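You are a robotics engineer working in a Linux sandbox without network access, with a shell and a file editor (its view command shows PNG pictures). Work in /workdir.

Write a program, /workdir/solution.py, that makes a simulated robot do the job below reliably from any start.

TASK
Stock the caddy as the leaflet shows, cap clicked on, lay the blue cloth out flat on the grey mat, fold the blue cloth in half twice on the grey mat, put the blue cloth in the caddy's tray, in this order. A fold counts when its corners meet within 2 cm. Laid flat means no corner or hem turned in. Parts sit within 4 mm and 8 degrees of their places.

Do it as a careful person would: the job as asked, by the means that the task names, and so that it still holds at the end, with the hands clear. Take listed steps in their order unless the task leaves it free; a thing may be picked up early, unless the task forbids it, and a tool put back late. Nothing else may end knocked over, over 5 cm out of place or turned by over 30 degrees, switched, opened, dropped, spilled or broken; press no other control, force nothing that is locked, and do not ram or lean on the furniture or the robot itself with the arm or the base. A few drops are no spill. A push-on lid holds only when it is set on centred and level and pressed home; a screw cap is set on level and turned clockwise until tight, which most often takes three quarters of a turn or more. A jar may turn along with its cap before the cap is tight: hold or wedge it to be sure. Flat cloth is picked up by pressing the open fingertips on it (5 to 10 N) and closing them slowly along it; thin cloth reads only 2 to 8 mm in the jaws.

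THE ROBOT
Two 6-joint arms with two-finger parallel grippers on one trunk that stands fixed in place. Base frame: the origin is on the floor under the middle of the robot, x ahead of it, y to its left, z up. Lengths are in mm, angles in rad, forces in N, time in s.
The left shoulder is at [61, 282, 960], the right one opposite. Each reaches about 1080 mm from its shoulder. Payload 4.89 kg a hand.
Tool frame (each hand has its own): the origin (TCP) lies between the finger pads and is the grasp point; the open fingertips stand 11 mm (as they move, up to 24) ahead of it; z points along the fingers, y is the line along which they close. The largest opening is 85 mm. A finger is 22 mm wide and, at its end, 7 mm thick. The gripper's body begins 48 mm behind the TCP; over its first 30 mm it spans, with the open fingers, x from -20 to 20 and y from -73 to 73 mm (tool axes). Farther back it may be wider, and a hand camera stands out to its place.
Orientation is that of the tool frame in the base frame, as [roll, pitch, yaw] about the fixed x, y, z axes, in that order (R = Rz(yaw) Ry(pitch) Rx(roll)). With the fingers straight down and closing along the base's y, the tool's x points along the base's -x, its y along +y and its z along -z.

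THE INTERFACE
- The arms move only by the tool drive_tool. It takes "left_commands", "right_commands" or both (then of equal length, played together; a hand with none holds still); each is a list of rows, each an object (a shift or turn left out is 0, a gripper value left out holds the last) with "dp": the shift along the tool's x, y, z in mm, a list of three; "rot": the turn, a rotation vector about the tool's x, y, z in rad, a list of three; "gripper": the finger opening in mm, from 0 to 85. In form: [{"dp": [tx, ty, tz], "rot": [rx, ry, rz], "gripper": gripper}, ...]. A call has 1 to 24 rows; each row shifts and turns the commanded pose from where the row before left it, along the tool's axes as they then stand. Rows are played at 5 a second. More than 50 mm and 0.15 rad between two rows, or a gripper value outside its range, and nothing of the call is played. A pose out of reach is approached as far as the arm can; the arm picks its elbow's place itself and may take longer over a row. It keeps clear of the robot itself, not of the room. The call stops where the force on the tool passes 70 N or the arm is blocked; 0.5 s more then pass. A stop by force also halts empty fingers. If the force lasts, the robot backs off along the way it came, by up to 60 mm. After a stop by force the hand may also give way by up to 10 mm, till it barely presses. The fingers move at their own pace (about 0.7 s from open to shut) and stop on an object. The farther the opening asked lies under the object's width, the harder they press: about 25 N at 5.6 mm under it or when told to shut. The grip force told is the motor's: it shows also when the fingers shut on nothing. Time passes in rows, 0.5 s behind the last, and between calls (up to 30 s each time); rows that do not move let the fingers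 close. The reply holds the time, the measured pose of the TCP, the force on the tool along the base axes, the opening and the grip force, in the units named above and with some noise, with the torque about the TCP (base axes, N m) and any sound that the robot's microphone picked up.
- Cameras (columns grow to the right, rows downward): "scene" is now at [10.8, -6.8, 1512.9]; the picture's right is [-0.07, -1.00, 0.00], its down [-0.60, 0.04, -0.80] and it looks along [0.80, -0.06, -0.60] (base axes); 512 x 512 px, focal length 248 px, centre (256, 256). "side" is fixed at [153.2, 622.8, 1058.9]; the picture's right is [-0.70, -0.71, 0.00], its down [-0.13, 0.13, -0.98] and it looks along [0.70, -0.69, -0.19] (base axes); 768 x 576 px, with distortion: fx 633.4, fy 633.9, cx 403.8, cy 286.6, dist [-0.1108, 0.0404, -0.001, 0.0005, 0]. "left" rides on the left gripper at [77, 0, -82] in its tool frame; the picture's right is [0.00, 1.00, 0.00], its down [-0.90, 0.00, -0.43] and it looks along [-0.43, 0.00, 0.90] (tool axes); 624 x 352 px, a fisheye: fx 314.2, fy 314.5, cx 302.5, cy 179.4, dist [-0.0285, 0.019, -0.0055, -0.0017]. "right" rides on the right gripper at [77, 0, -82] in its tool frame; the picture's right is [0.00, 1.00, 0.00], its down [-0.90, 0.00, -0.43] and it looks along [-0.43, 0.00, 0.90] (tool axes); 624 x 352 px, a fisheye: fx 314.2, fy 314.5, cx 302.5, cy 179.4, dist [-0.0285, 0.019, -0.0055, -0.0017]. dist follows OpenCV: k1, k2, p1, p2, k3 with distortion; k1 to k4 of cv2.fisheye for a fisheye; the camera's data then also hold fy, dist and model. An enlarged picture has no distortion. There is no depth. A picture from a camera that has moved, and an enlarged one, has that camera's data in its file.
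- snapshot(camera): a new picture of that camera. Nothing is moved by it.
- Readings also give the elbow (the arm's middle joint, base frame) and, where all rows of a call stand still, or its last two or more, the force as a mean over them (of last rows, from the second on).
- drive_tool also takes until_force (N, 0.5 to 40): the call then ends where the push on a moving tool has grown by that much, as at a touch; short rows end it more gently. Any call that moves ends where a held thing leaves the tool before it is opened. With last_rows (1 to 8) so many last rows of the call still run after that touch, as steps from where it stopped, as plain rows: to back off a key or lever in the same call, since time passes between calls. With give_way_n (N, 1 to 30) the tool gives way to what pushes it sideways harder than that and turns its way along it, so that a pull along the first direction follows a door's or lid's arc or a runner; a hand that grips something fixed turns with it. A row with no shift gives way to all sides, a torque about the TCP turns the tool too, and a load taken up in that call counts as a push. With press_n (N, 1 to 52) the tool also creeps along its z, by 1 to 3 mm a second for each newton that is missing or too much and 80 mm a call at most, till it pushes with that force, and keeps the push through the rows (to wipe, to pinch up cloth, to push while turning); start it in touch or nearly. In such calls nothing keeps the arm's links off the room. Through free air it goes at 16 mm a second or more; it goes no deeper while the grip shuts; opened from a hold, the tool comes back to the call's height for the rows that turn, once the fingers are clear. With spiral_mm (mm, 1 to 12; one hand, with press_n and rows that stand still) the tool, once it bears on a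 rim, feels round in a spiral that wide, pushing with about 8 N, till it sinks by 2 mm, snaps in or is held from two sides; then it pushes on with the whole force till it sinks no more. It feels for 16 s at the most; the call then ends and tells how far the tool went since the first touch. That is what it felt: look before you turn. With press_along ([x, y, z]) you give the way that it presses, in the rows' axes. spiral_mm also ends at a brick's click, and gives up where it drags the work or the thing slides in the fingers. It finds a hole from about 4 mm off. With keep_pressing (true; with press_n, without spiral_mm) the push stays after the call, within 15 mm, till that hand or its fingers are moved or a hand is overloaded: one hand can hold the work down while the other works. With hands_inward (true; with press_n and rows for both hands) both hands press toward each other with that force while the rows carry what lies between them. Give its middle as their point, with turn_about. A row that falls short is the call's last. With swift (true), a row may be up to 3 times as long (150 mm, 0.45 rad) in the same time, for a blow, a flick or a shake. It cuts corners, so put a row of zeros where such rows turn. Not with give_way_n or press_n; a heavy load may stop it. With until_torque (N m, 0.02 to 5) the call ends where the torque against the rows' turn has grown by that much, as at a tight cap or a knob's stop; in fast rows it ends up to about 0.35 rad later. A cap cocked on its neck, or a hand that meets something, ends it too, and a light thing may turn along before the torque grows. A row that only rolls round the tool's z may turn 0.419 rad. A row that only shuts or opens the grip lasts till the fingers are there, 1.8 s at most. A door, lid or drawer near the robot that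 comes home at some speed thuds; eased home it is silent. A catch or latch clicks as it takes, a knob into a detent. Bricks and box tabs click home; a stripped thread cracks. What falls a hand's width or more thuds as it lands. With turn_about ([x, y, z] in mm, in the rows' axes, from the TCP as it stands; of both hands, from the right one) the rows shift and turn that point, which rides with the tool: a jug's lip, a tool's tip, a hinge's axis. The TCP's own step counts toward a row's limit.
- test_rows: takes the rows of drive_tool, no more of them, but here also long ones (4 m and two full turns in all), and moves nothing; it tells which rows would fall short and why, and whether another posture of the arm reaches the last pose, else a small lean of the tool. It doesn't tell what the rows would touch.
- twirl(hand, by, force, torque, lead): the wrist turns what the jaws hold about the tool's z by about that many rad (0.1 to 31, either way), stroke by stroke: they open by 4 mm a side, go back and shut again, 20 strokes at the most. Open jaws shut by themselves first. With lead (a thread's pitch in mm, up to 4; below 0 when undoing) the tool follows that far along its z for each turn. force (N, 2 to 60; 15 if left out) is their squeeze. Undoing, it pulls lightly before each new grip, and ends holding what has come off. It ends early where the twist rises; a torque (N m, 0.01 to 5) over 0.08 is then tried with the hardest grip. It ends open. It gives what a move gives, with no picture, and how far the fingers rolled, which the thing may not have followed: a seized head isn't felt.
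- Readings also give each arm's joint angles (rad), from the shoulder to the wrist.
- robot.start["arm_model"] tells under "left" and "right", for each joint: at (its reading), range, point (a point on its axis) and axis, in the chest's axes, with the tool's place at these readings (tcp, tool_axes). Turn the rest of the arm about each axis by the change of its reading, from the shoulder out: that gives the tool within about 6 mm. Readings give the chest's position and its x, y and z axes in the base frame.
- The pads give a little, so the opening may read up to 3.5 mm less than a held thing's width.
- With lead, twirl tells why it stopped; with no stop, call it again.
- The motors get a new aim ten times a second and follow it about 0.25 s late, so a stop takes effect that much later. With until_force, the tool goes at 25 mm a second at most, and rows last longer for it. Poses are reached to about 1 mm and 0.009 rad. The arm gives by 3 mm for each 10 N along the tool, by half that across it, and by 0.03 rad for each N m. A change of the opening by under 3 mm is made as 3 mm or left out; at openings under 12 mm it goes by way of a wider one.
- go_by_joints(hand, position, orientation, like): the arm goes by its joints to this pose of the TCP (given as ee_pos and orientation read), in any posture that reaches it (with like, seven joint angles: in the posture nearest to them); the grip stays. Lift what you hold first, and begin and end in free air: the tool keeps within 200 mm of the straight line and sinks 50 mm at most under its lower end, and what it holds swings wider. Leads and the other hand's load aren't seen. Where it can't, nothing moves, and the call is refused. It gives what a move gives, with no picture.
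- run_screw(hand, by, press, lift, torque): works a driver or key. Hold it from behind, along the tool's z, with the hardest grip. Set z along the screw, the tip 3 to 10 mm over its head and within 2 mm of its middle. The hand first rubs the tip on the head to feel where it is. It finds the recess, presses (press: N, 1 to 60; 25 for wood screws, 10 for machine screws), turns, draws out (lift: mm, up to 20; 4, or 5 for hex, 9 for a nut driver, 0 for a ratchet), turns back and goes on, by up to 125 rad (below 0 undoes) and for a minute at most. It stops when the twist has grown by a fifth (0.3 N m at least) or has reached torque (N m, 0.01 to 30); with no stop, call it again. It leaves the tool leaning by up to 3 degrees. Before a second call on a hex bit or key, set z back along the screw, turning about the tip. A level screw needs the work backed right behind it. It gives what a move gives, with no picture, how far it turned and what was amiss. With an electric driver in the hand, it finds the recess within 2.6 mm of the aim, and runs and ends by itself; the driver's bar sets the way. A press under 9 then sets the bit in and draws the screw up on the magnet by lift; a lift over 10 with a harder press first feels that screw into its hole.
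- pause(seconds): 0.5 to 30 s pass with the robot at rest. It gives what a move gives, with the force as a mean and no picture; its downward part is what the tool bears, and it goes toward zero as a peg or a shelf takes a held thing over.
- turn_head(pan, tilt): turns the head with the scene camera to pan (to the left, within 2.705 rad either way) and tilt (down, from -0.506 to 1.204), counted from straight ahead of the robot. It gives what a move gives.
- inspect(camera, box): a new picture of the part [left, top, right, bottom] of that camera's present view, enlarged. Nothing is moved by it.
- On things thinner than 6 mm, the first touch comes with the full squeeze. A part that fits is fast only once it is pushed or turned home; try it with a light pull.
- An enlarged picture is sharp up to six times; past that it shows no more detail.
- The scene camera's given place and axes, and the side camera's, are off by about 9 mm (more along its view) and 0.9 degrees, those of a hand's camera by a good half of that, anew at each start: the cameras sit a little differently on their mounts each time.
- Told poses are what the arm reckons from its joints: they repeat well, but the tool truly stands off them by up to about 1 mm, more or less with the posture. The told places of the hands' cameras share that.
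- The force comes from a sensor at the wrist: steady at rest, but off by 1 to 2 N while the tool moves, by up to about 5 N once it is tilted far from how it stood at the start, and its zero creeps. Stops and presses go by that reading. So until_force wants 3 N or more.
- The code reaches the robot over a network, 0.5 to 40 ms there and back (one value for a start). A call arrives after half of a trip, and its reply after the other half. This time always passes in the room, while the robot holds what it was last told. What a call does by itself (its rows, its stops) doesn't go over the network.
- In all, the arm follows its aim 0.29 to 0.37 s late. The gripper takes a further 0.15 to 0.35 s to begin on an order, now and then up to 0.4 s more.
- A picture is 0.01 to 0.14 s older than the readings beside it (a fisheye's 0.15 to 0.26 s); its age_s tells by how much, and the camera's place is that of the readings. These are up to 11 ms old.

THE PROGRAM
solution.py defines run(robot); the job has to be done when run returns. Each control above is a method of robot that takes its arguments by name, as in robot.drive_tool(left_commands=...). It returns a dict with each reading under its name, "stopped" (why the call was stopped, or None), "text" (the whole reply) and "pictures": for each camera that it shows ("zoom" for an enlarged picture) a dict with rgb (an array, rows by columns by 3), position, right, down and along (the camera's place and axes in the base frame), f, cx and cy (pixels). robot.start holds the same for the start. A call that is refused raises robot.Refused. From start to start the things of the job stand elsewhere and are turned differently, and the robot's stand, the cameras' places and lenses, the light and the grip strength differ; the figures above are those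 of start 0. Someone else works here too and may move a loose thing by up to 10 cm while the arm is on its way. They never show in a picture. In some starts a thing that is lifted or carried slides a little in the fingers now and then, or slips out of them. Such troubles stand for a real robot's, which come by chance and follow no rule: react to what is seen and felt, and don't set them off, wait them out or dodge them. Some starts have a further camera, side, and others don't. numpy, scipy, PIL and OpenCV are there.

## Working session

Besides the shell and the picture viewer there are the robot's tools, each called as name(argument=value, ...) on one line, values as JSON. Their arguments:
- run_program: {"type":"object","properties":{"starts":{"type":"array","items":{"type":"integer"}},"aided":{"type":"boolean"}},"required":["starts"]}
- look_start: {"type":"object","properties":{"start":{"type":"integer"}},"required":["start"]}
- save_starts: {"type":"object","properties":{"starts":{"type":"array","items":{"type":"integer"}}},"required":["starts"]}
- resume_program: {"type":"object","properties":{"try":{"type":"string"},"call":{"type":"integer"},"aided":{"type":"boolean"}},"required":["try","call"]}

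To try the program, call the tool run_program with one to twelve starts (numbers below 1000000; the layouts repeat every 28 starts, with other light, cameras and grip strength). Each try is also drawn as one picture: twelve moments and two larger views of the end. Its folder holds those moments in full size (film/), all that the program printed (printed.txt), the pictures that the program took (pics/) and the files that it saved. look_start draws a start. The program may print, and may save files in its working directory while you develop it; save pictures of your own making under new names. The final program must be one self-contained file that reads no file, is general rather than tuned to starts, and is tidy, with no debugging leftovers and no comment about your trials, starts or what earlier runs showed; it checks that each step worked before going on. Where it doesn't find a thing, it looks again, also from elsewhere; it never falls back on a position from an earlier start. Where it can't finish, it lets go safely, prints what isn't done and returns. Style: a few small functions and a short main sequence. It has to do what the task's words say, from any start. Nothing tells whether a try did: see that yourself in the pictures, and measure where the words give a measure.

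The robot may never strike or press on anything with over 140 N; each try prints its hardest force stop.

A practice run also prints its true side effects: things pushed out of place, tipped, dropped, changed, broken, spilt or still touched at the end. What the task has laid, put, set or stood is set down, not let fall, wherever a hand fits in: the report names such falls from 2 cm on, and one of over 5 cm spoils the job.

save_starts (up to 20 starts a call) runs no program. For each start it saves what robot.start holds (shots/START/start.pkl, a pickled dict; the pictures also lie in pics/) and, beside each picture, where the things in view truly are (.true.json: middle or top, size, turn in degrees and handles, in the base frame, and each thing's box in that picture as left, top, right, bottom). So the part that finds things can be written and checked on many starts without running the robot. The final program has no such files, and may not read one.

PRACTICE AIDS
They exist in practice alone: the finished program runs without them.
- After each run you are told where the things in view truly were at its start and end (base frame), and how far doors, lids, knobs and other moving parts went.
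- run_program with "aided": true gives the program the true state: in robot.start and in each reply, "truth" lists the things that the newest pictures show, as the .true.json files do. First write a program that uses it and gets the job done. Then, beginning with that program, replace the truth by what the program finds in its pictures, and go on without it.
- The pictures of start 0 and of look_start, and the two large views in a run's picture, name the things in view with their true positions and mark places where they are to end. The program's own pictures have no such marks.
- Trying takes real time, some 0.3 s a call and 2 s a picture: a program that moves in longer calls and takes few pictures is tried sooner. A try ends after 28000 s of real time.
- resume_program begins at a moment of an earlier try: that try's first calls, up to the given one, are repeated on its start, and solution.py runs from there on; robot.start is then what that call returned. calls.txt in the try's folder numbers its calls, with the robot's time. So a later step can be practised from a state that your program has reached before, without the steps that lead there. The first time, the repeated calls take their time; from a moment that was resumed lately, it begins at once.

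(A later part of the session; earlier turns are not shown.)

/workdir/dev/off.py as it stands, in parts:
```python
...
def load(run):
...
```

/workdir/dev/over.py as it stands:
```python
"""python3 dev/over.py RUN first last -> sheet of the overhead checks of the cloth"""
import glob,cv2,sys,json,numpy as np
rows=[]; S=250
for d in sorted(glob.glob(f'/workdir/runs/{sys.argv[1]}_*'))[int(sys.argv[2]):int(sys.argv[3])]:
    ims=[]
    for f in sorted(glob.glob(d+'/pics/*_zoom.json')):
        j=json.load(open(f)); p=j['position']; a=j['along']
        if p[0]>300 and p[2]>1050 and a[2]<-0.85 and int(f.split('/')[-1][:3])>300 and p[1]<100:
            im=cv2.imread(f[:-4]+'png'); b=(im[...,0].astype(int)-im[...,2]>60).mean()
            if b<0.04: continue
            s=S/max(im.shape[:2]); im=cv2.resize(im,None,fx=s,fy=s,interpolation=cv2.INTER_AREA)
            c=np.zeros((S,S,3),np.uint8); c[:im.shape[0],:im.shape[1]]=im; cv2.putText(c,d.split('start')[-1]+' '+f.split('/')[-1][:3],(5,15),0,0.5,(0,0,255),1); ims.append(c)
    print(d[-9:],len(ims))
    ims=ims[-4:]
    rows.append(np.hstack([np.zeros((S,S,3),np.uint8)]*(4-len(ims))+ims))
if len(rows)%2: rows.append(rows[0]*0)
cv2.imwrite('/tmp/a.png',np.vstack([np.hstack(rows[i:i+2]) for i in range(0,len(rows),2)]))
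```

View /tmp/a1.png

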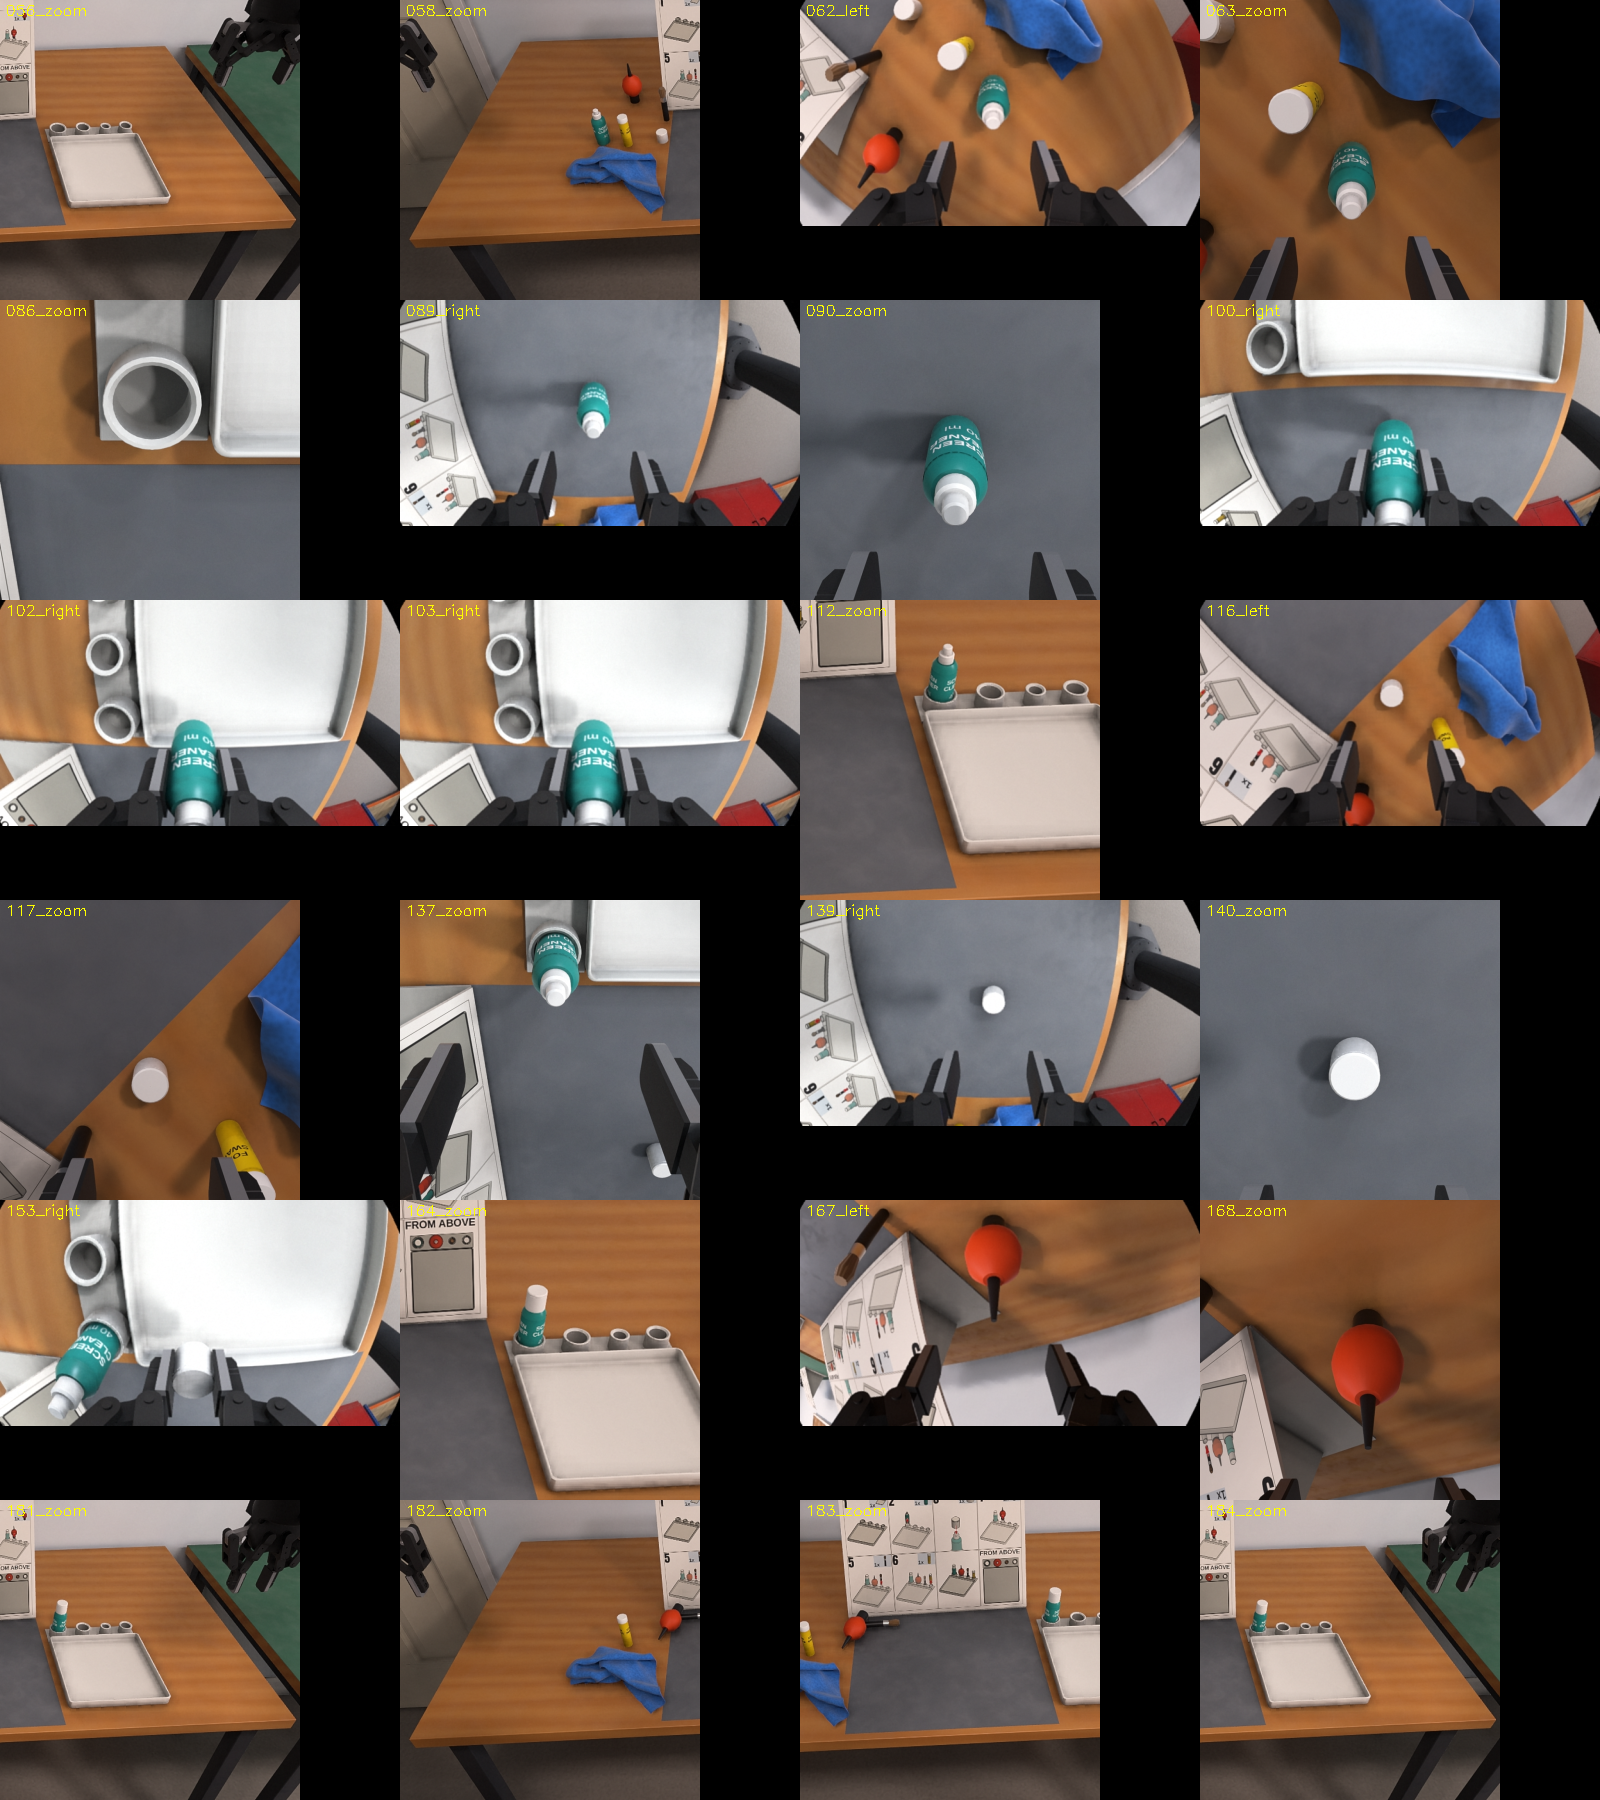

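View /tmp/a2.png

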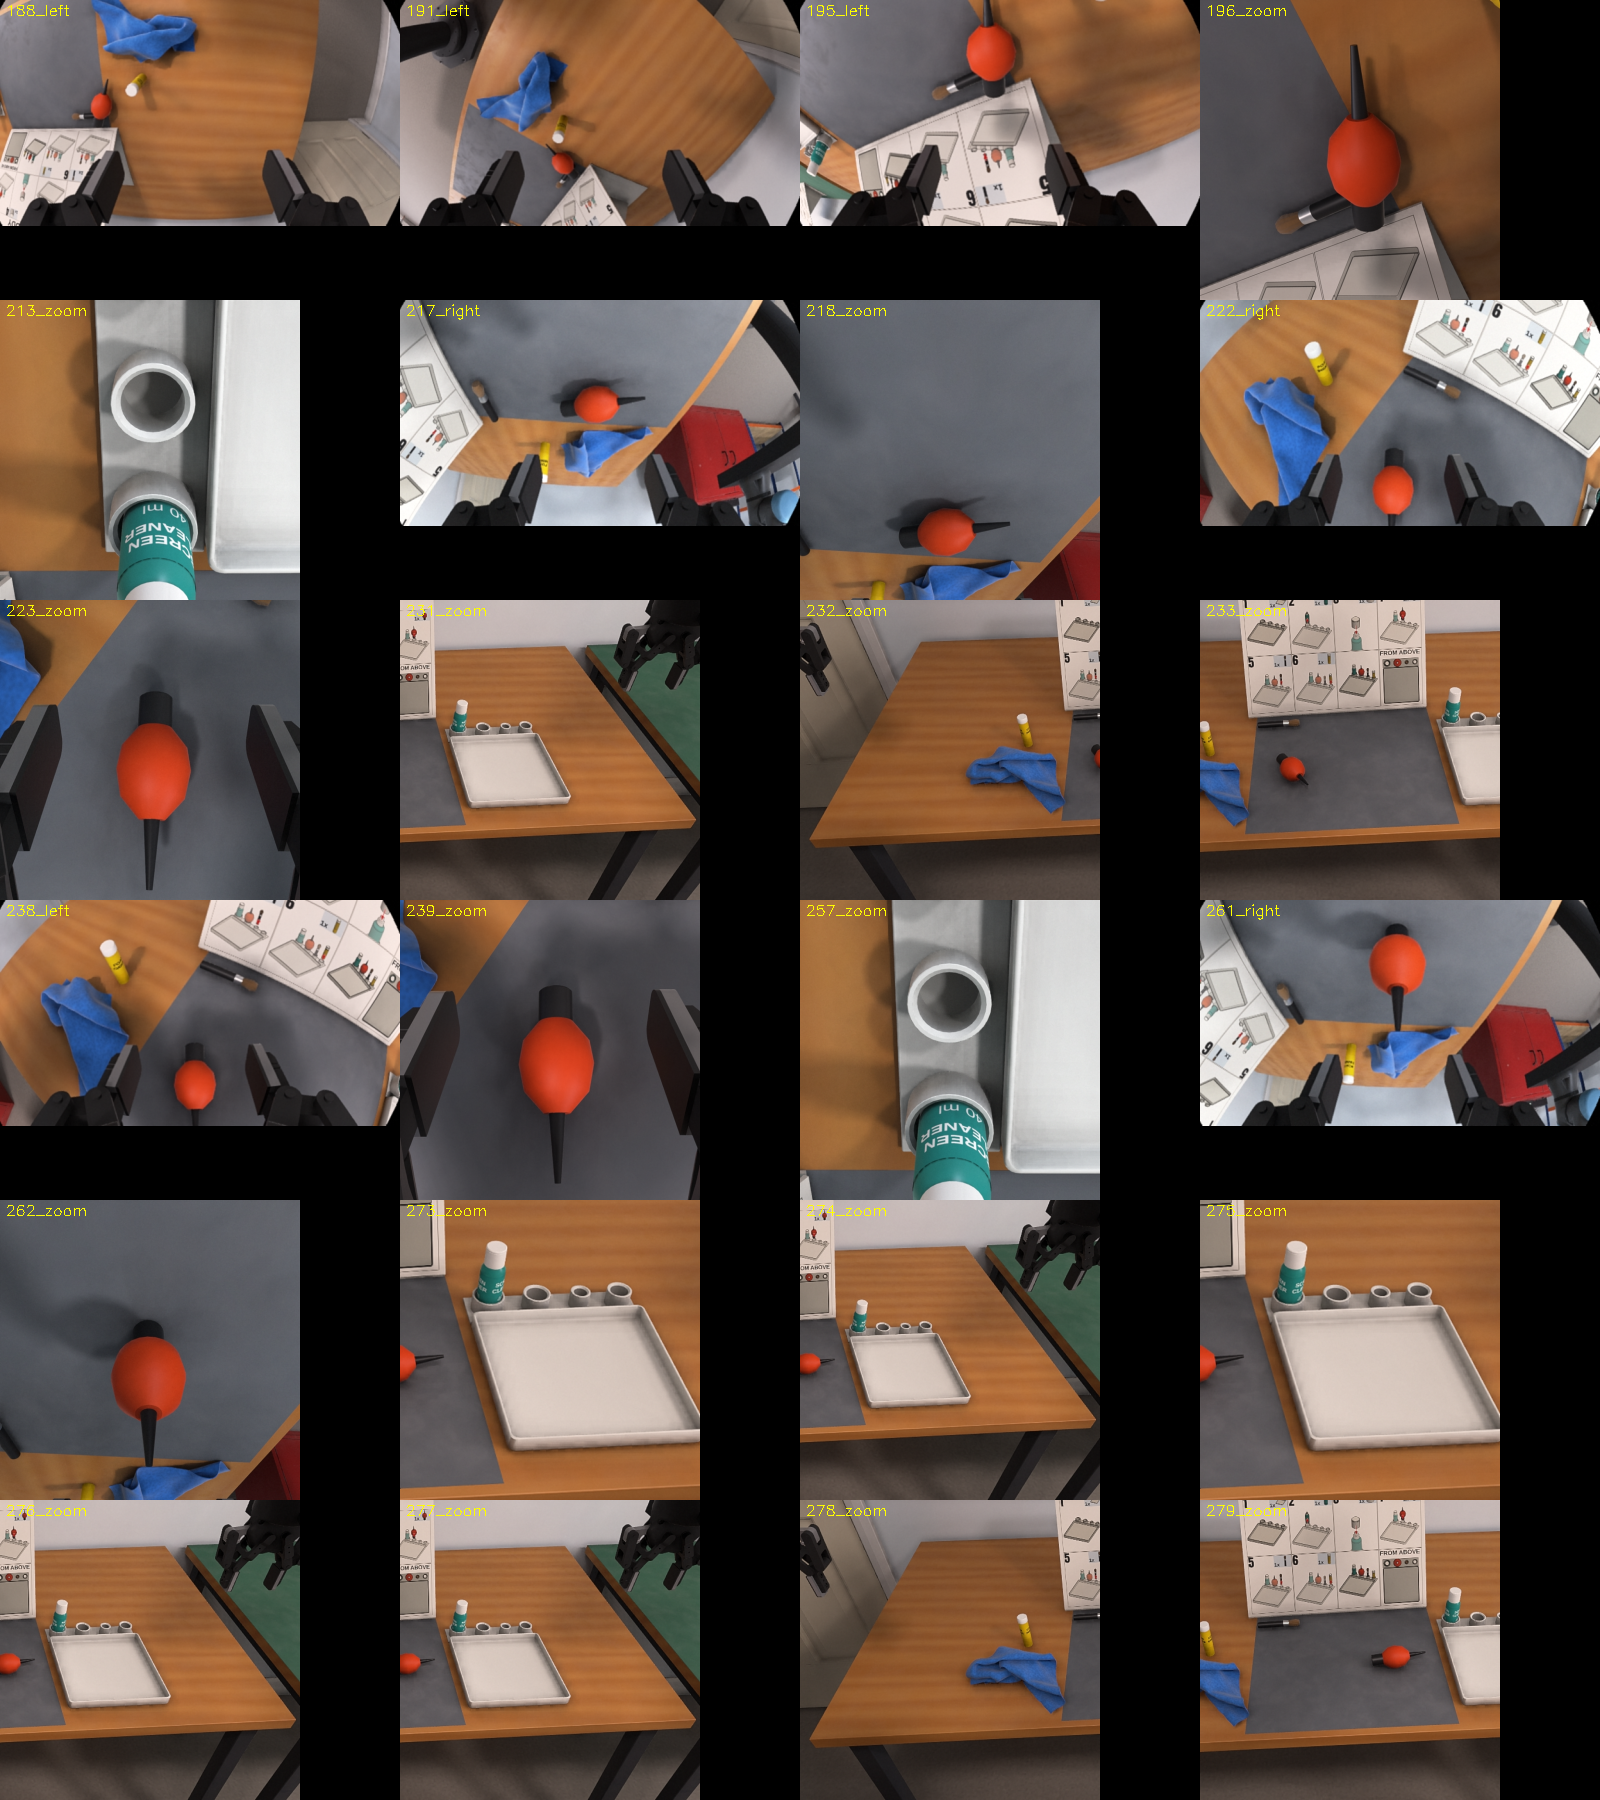

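View /tmp/a3.png

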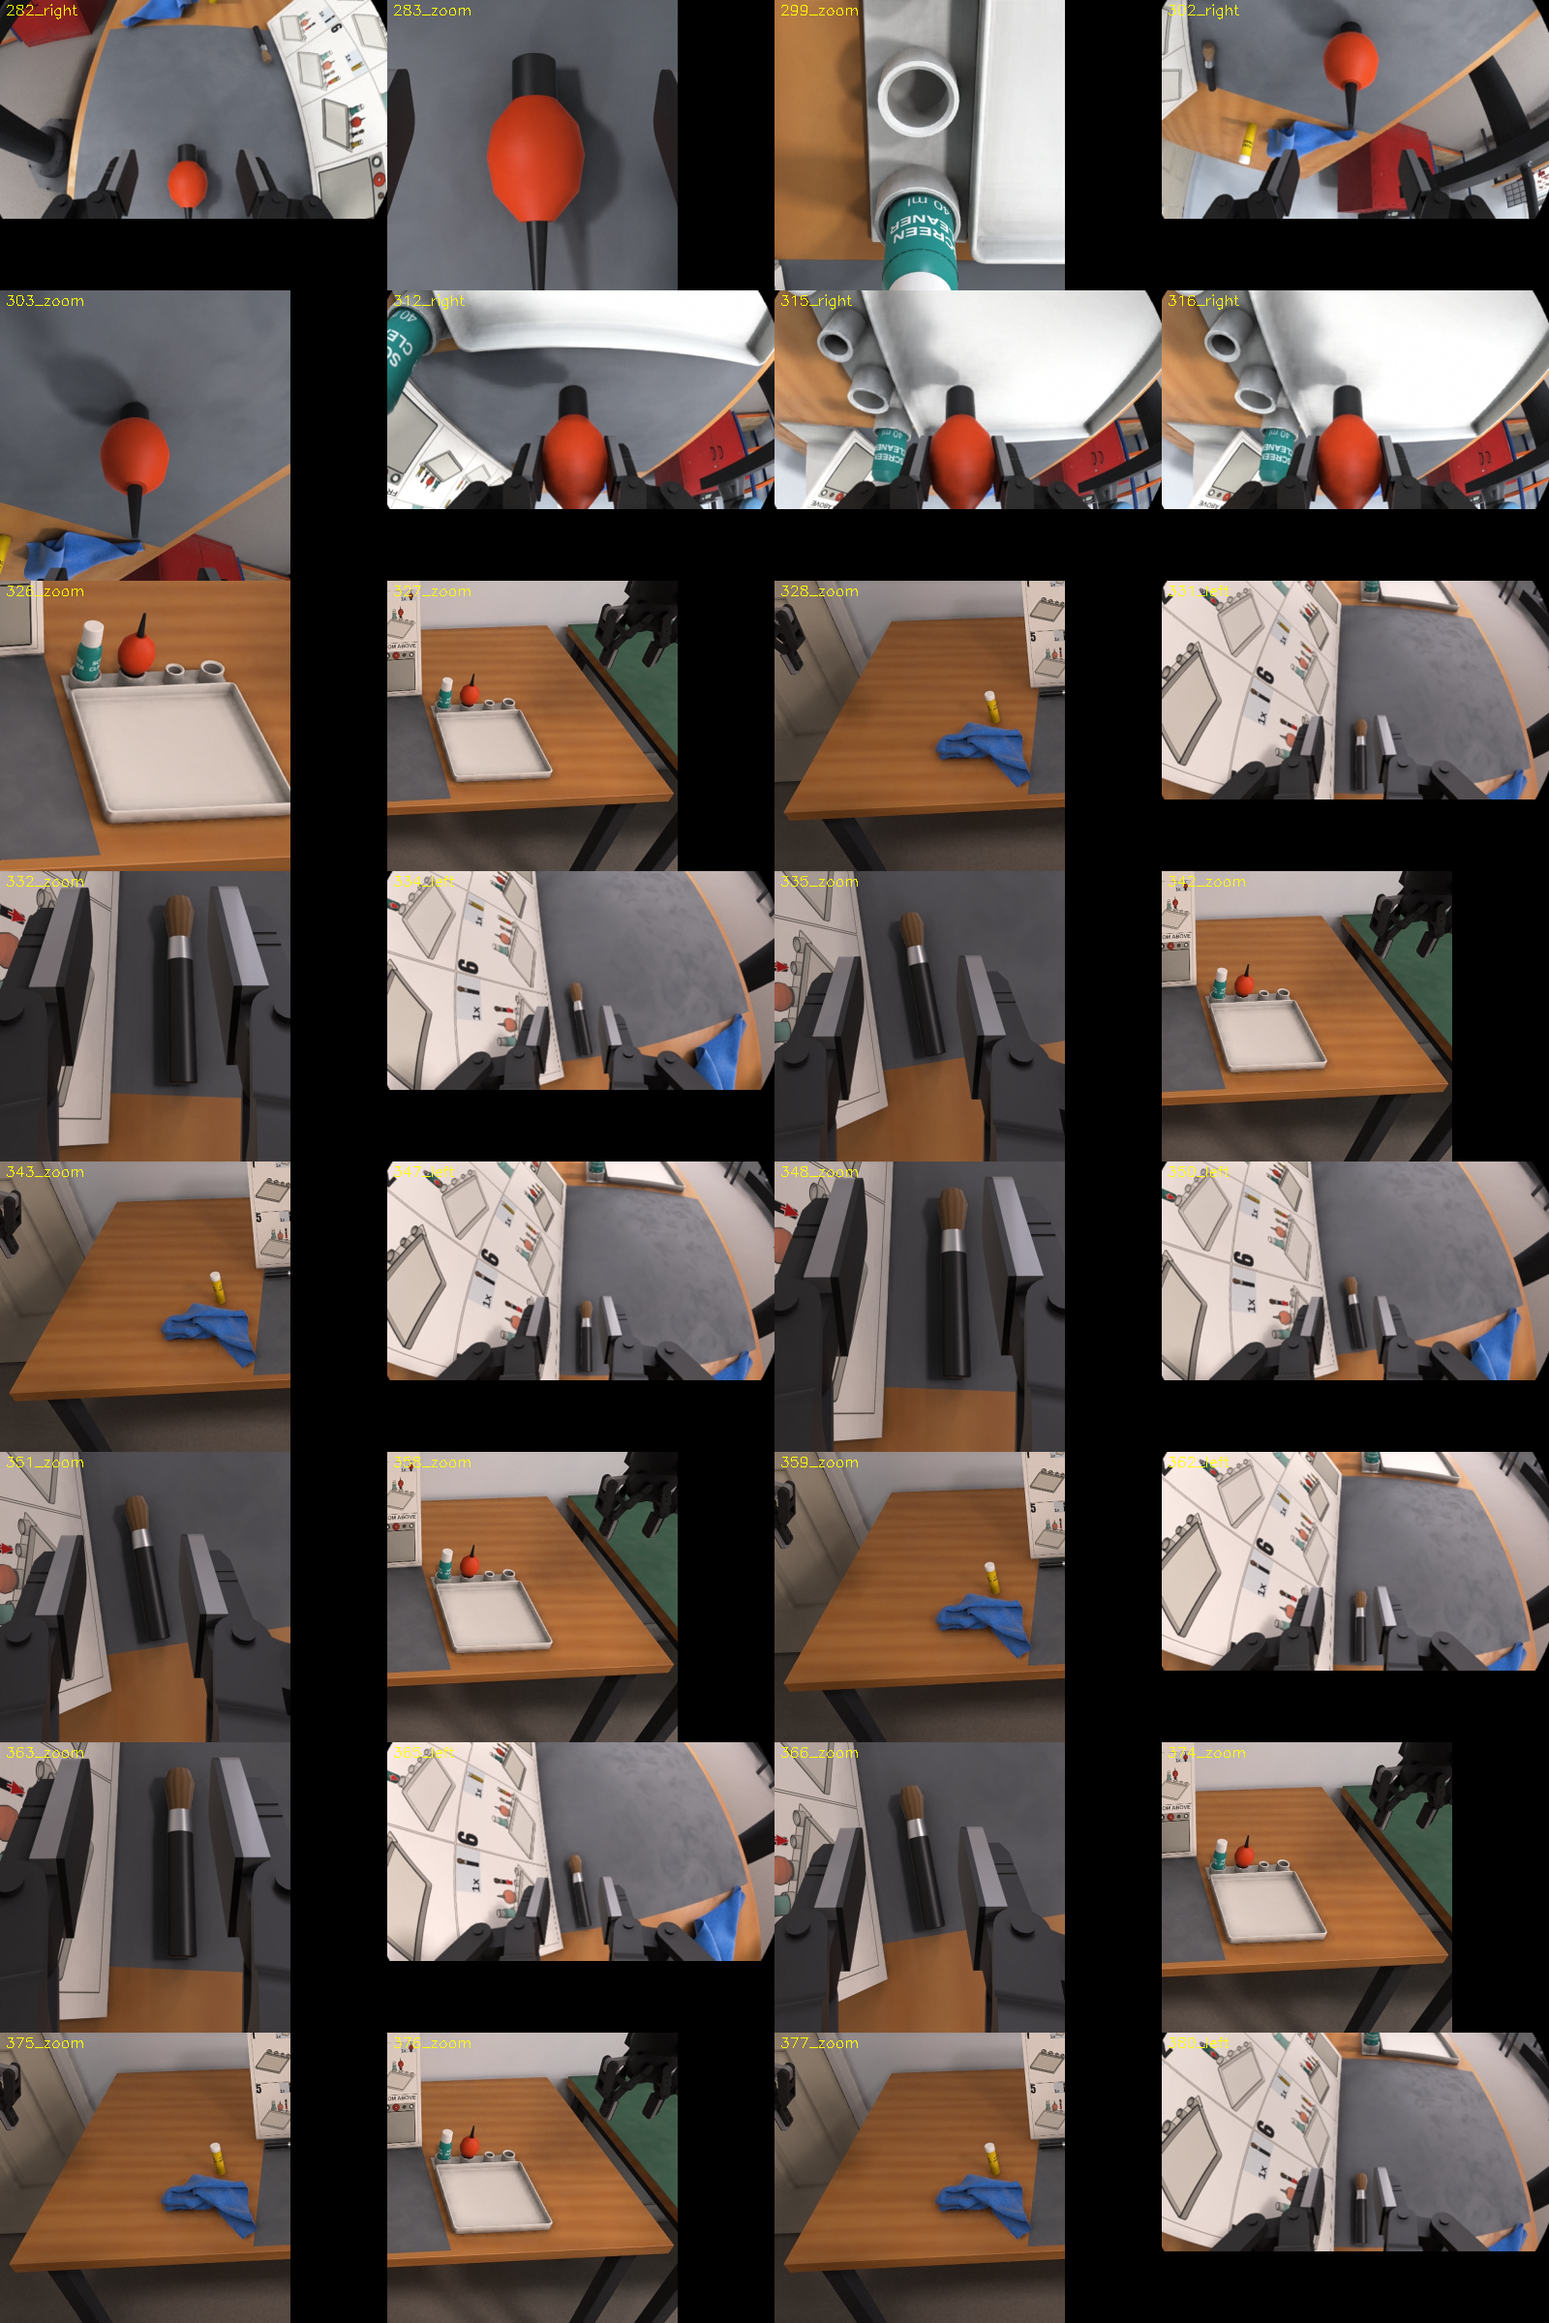

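```bash
cd /workdir && grep -n "MAT_SIDE\s*=" src/* ; python3 - <<'E'
import json,glob
for f in sorted(glob.glob('/workdir/shots/2*/pics/*scene*.true.json'))[:6]:
    d=json.load(open(f))
    for t in (d if isinstance(d,list) else d.get('things',d)):
        if 'leaf' in str(t) or 'mat' in str(t.get('name','')): print(f.split('/')[3],t)
E
cat src/40_parts*; python3 dev/over.py 105 0 12
```

```text
src/30_calib.py:3:MAT_SIDE = 400.0
2 {'name': 'grey mat', 'top': [825.0, -50.0, 740.0], 'size': [400.0, 400.0], 'yaw': -90.0}
20 {'name': 'grey mat', 'top': [825.0, -50.0, 740.0], 'size': [400.0, 400.0], 'yaw': -90.0}
200 {'name': 'grey mat', 'top': [825.0, -50.0, 740.0], 'size': [400.0, 400.0], 'yaw': -90.0}
201 {'name': 'grey mat', 'top': [825.0, -50.0, 740.0], 'size': [400.0, 400.0], 'yaw': -90.0}
202 {'name': 'grey mat', 'top': [825.0, -50.0, 740.0], 'size': [400.0, 400.0], 'yaw': -90.0}
203 {'name': 'grey mat', 'top': [825.0, -50.0, 740.0], 'size': [400.0, 400.0], 'yaw': -90.0}
# ---------------------------------------------------------------- finding the parts

Lie = namedtuple("Lie", "foot axis")            # the middle of a part's foot, and its axis from there


def stands(lie):
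    return bool(lie.axis[2] > 0.9)


class Part:
    """A round part. `shape` lists its pieces as (paint, heights, radii, ends), where ends names the
    rims that show: f at the foot, t on top, o all round a bright top."""

    def __init__(self, name, shape, hold_at, socket, lean=0.0, slant=0.0):
        self.name, self.shape, self.hold_at, self.socket = name, shape, hold_at, socket
        self.lean, self.slant = lean, slant     # of the hand that holds it, and of its axis when it lies
        self.heights = np.concatenate([piece[1] for piece in shape]).astype(float)
        self.radii = np.concatenate([piece[2] for piece in shape]).astype(float)
        self.height = self.heights[-1]
        self.body = next(paint for paint, z, _, _ in shape if z[0] <= hold_at <= z[-1])
        self.width = 2 * self.radius(hold_at)
        rows = []
        for paint, z, r, ends in shape:
            for h in np.arange(z[0] + 3, z[-1] - 2, 4.0):
                slope = np.interp(h - 0.5, z, r) - np.interp(h + 0.5, z, r)
                rows.append((paint, h, np.interp(h, z, r), slope, np.nan))
            rims = {"f": [(0, -1)], "t": [(-1, 1)], "o": [(-1, 1), (-1, -1)]}
            for i, slope in (rim for end in ends for rim in rims[end]):
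                rows += [(paint, z[i], r[i], slope, spread) for spread in (0.3, 0.6, 0.85, 0.98)]
        self.paints = np.array([row[0] for row in rows])
        self.rows = np.array([row[1:] for row in rows])

    def radius(self, height):
        return np.interp(height, self.heights, self.radii)

    def outline(self, axis, sight, rows):
        """Points of the outline's two sides seen along sight lines, from the foot, and their outward directions."""
        z, r, slope, spread = self.rows[rows].T[..., None]
        sight = sight[:, None]
        across = unit(np.cross(axis, sight) + 1e-9)
        away = np.cross(across, axis)
        lean = -slope * (sight @ axis / np.maximum(np.sum(sight * away, -1), 1e-6))[..., None]
        c = np.where(np.isnan(spread), np.clip(lean, -1, 1), spread * np.sign(lean))
        out = np.array([c * away + side * np.sqrt(1 - c * c) * across for side in (1, -1)])
        normal = out + slope * axis
        normal -= sight * np.sum(normal * sight, -1, keepdims=True)
        return z * axis + r * out, unit(normal + 1e-9)

    def balls(self, lie, paint=None):
        """The part, or its pieces of one paint, as balls: rows of x, y, z and radius."""
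        return [(*(lie.foot + h * lie.axis), np.interp(h, z, r)) for own, z, r, _ in self.shape
                if paint in (own, None) for h in np.linspace(z[0] + 3, z[-1] - 3, 2 + (z[-1] - z[0]) // 10)]

    def lying(self, angle):
        """How it lies on its side, counted from the table under the place where it is held."""
        axis = unit(heading(angle) + UP * self.slant)
        return Lie(UP * self.width / 2 - axis * self.hold_at, axis)


CLEANER = Part("screen cleaner", [("teal", [0, 62, 72], [14.8, 14.8, 11], "f"), ("white", [72, 82], [9.2, 9.2], ""),
                                  ("white", [82, 91], [6, 6], "o")], hold_at=47, socket=0)
CAP = Part("sprayer cap", [("white", [0, 26], [12.5, 12.5], "fo")], hold_at=18, socket=0)
BLOWER = Part("dust blower", [("black", [0, 22], [11.7, 11.7], "f"),
                              ("red", [22, 32, 48, 64, 74, 78], [10, 20, 23.7, 20, 10.5, 8], ""),
                              ("black", [78, 112], [4.5, 1.5], "t")], hold_at=48, socket=1, lean=0.55, slant=0.15)
BRUSH = Part("lens brush", [("black", [0, 58], [7, 7], "f"), ("any", [58, 70, 86, 94], [7, 6, 8.7, 6], "")],
             hold_at=48, socket=2)
SWABS = Part("swab tube", [("yellow", [0, 70], [10, 10], "f"), ("white", [70, 82], [10.5, 10.5], "o")],
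             hold_at=64, socket=3)
LEAFLET_ORDER = (CLEANER, CAP, BLOWER, BRUSH, SWABS)
SEARCH_ORDER = (BLOWER, CLEANER, SWABS, BRUSH, CAP)


def ramp(x, none, full):
    return np.clip((x - none) / (full - none), 0, 1)


def tones(rgb):
    """Red against green, blue against green, and brightness, all as logarithms."""
    r, g, b = np.moveaxis(np.log(rgb + 4), -1, 0)
    return r - g, b - g, np.log(rgb.sum(-1) + 12)


def painted(paint, rgb):
    red, blue, _ = tones(rgb)
    if paint == "teal":
        return ramp(red, -0.2, -0.5) * ramp(blue, 0.35, 0.15)
    if paint == "blue":
        return ramp(blue - red, 0.35, 0.6) * ramp(blue, 0.12, 0.24)
    if paint == "red":
        return ramp(red, 0.7, 1.05)
    if paint == "yellow":
        return ramp(-blue - 1.5 * red, 0.2, 0.6) * ramp(red, -0.3, -0.15)
    if paint == "white":
        return ramp(abs(red), 0.3, 0.15) * ramp(abs(blue), 0.35, 0.2)
    return ramp(abs(red - 0.15), 0.55, 0.35) * ramp(blue, 0.45, 0.25)


def contrast(paint, inner, outer):
    """How much an edge looks like that of a thing of this paint, from 0 to 1."""
    if paint not in ("white", "black", "any"):
        return np.maximum(painted(paint, inner) - painted(paint, outer), 0)
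    redder, bluer, brighter = np.subtract(tones(inner), tones(outer))
    if paint == "any":
        return ramp(abs(redder - bluer) + abs(brighter), 0.1, 0.6)
    if paint == "black":
        return painted(paint, inner) * ramp(brighter, -0.15, -0.65)
    paler = painted(paint, inner) - painted(paint, outer)
    return np.maximum(painted(paint, inner) * ramp(brighter, 0.05, 0.6), paler * ramp(brighter, -0.3, 0))


def match(part, view, feet, axis, margin, hidden=0.0):
    """How well the part's outline, from a hidden height up, fits the picture for each place of its foot, from 0 to 1."""
    def fit(feet, rows):
        middle = feet + axis * part.height / 2
        points, normals = part.outline(axis, unit(middle - view.position), rows)
        bleeding = np.where(part.paints[rows] == "red", 1.5 * (axis[2] < 0.9), 0)[:, None]
        normals = normals * (np.maximum(margin, view.pixel_size(middle))[:, None, None] + bleeding)
        inner, outer = (view.sample(feet[:, None] + points + sign * normals) for sign in (-1, 1))
        total = 0
        for paint in np.unique(part.paints[rows]):
            mine = part.paints[rows] == paint
            sides = np.nan_to_num(contrast(paint, inner[:, :, mine], outer[:, :, mine]))
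            total = total + (sides.mean(0) + sides.min(0)).sum(-1) / 2
        return total / len(part.paints[rows])

    body = np.flatnonzero(np.isnan(part.rows[:, 3]) & (part.paints == part.body))
    likely = np.argsort(fit(feet, body[[0, len(body) // 2, -2]]))[-300:] if len(feet) > 300 else slice(None)
    scores = np.zeros(len(feet))
    scores[likely] = fit(feet[likely], part.rows[:, 0] >= hidden)
    return scores


def climb(score, start, stages):
    """Finds the best level point near `start`, on ever finer grids: stages of (reach, step, margin)."""
    for reach, step, margin in stages:
        points = grid(start, reach, step).reshape(-1, 3)
        scores = score(points, margin)
        start = points[np.argmax(scores)]
    return start, scores.max()


def only_table(view, table, level, balls):
    """The view with some balls, the robot's fingers and all beside the table blanked out."""
    rim = [at_height(p, level) for a, b in zip(table[:, 0], np.roll(table[:, 0], -1, 0)) for p in np.linspace(a, b, 20)]
    shape = view.project(np.array(rim)).clip(-9999, 9999).astype(np.int32)
    inside = cv2.fillPoly(np.zeros(view.rgb.shape[:2], np.uint8), [shape], 1)
    view = copy.copy(view)
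    view.rgb = np.where(inside[..., None], view.rgb, np.float32(np.nan))
    for *middle, radius in (*balls, *view.fingers):
        size = (radius + 3) / view.pixel_size(middle)
        cv2.circle(view.rgb, view.project(middle).clip(-999, 9999).astype(int), int(size), (np.nan,) * 3, -1)
    return view


FINE = ((3, 1, 1.5), (1, 0.25, 1.0))


def find_standing(part, view, near, reach):
    foot, score = climb(lambda feet, margin: match(part, view, feet, UP, margin), near, ((reach, 3, 2.5), *FINE))
    return Lie(foot, UP), score


def find_lying(part, view, near, reach):
    def search(near, angles, stages):
        found = []
        for angle in angles:
            lie = part.lying(angle)
            found.append((*climb(lambda at, margin: match(part, view, at + lie.foot, lie.axis, margin), near, stages), angle))
        return sorted(found, key=lambda item: -item[1])

    rough = search(near, np.arange(0, 2 * np.pi, np.pi / 12), ((reach, 6, 4.0),))
    fine = [search(at, angle + np.arange(-0.2, 0.21, 0.04), ((6, 2, 2.5), *FINE))[0] for at, _, angle in rough[:3]]
    near, score, angle = max(fine, key=lambda item: item[1])
    lie = part.lying(angle)
    return Lie(near + lie.foot, lie.axis), score


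def cap_lie(view, lie, last_axis):
    """A cap on its side is taken to point as it last did, or else at the robot. One that stands with its dark mouth
    up is taken to lie pointing at the robot: standing that up then truly lays it so."""
    axis = lie.axis * np.sign(lie.axis @ (last_axis + 0.01 * heading(np.pi)))
    if stands(lie):
        middle, rim = (np.median(tones(view.sample(lie.foot + CAP.height * UP + radius * RING))[2]) for radius in (3, 10.5))
        axis = heading(np.pi) if middle < rim - 0.3 else UP
    return Lie(lie.foot + (lie.axis - axis) * CAP.height / 2, axis)


def shows_at(part, view, lie):
    """Tells whether a view from the side shows both ends of the part's lowest piece where a lie has them."""
    paint, heights, radii, _ = part.shape[0]
    across = unit(np.cross(lie.axis, view.position - lie.foot))
    front = np.array([turn(angle * lie.axis) @ np.cross(across, lie.axis) for angle in (-0.4, 0, 0.4)])
    shifts = np.arange(-14.0, 15)
    for end, out in ((0, -1), (-1, 1)):
        rims = lie.foot + radii[end] * front + (heights[end] + out * shifts)[:, None, None] * lie.axis
        inner, outer = (view.sample(rims + d * out * lie.axis) for d in (-2.5, 2.5))
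        edges = ndimage.gaussian_filter1d(np.nan_to_num(contrast(paint, inner, outer)).mean(1), 1.5)
        trace("slide", part.name, shifts[np.argmax(edges)], edges.max())
        if edges[abs(shifts) <= 5].max() < max(0.15, 0.8 * edges.max()):
            return False
    return True
art140501 5
art262147 4
tart31337 4
art408913 4
start5024 4
start5025 4
start5026 4
start5027 0
art555019 4
art730004 4
tart77123 4
art999331 4
```

View /tmp/a.png

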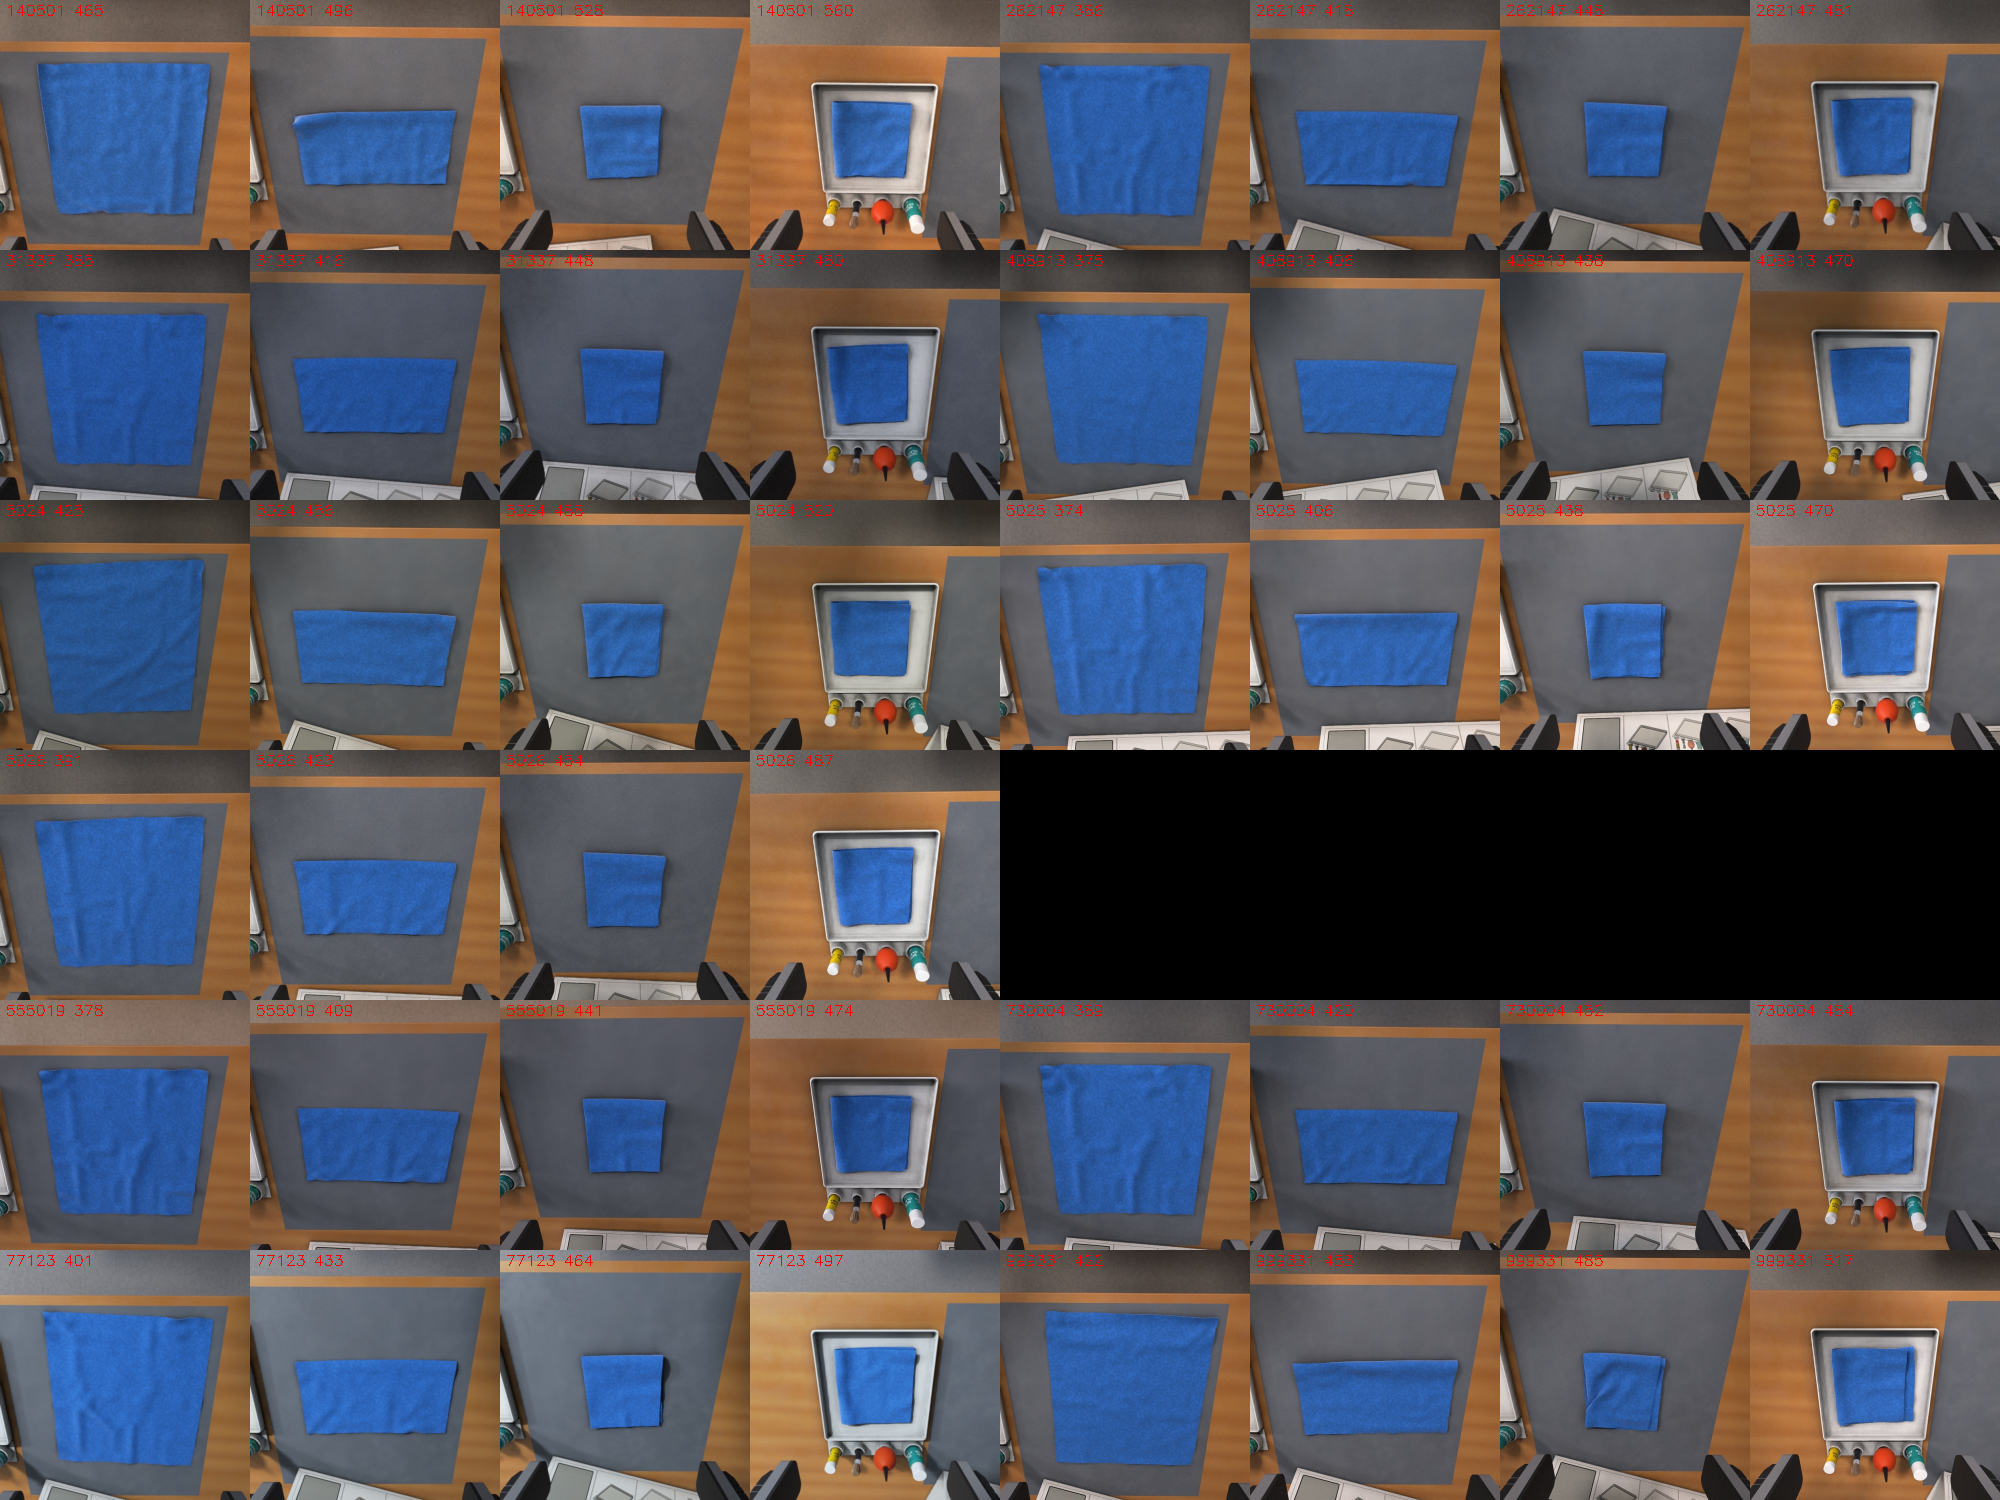

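```bash
cd /workdir && cat src/80_fold* && grep -n "def white_balance" -A14 src/30_calib.py && grep -n "walls" src/*
```

```text
# ---------------------------------------------------------------- folding the cloth

def fold_lengths(room, quad, layers):
    """How far ahead each hand carries the gripped side, with a little more for the way round the crease.
    Raised edges look farther off than they are, so the lengths seen are drawn toward what the cloth's size gives."""
    lengths = past_edge(room, quad[::3]) + past_edge(room, quad[1:3]).mean()
    return lengths + 8 - np.clip(0.8 * (lengths[:3 - layers].mean() - (CLOTH_SIDE - 2 * OVERHANG)), -5, 14)


def fold(rig, room, layers):
    """Turns the cloth's near half over like a page; tells whether it has come out neatly on the mat.
    On a strip the right hand goes as the left, which has the loose corners."""
    lean = 0.25 * (layers - 1)
    taken = take_at_edge(rig, room, layers, lean)
    if taken is None:
        return False
    (quad, tips), ways = taken, {}
    ahead, left = axes_of(quad)
    for hand, far, length in zip(HANDS, quad[::3], fold_lengths(room, quad, layers)):
        way = far - (INSET * SIDE[hand] + 5 * (layers - 1)) * left + 5 * layers * UP - tips[hand]
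        ways[hand] = ways["left"] if ways and layers > 1 else way + (length - way @ ahead) * ahead
    arc = [({hand: tips[hand] + (1 - np.cos(t)) / 2 * way + 0.36 * np.sin(t) * (way @ ahead) * UP for hand, way in ways.items()},
            ahead, TILT * max(0, 1 - t / 2)) for t in np.linspace(0, np.pi, 13)[1:]]
    room.cloth = quad[::3].mean(0) - CLOTH_SIDE / 4 * ahead
    if not lay_hem(rig, room, arc, lean):
        return False
    errors, quad = deviation(rig, room, 2 * layers)
    return errors.max() < 12 + 2 * layers and on_mat(room, quad)


def tray_way(room):
    """The way of the packet's crease in over the tray's left wall."""
    return [({"right": placed(room.caddy, (-5, y, z))}, heading(room.caddy.angle - np.pi / 2), 0)
            for y, z in ((190, 160), (135, 143), (90, 132), (45, 98), (-15, 45), (-48, FLOOR + 7))]


def put_in_tray(rig, room):
    """Lifts the packet by its crease and lays it in the tray; tells whether it lies there neatly."""
    survey_caddy(rig, room)
    taken = take_at_edge(rig, room, 4)
    if taken is None:
        return False
    quad, tips = taken
    rig.follow(*(hem_poses(*stop, 0) for stop in peeled(tips, axes_of(quad)[0], 165) + tray_way(room)[:1]), step=14)
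    follow_caddy(rig, room)
    room.cloth = room.caddy.centre
    if not lay_hem(rig, room, tray_way(room)):
        return False
    errors, quad = deviation(rig, room, 4)
    return errors.max() < 16 and abs((quad - room.caddy.centre) @ turn(UP * room.caddy.angle)).max() < TRAY_SIDE / 2
45:def white_balance(view, mat):
46-    """Colour gains that give the mat its true, slightly cool grey."""
47-    raw = np.asarray(view.data["rgb"], np.float32)
48-    grey = np.nanmedian(view.sample(grid(mat.centre, 130, 10), raw), (0, 1))
49-    return grey[1] * np.array([0.97, 1.0, 1.08]) / grey
50-
51-
52-def mat_edges(view, mat, reach):
53-    """Points of the mat's edges in one view, as sight lines in the camera's axes, with their sides."""
54-    sides = np.repeat(np.arange(4), 38)
55-    out = np.array([heading(mat.angle + k * np.pi / 2) for k in sides])
56-    along = np.tile(np.linspace(-0.46, 0.46, 38) * MAT_SIDE, 4)
57-    points = mat.centre + out * MAT_SIDE / 2 + np.cross(UP, out) * along[:, None]
58-    steps = np.arange(-reach - 6, reach + 6.1, 0.5)
59-    rgb = view.sample(points[:, None] + out[:, None] * steps[:, None])
src/50_room.py:15:        self.walls, self.heap = [], []          # balls for the leaflet, and for the cloth
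src/50_room.py:85:    room.walls = [b for b in room.walls if abs(b[1] - patch[1]) > reach] + \
src/60_stock.py:36:    hard = room.balls(but=part) + room.walls
src/75_cloth.py:19:            free = past_edge(room, pinch.p) > 16 and clearance(pose, opening, room.balls() + room.walls) > 3
```

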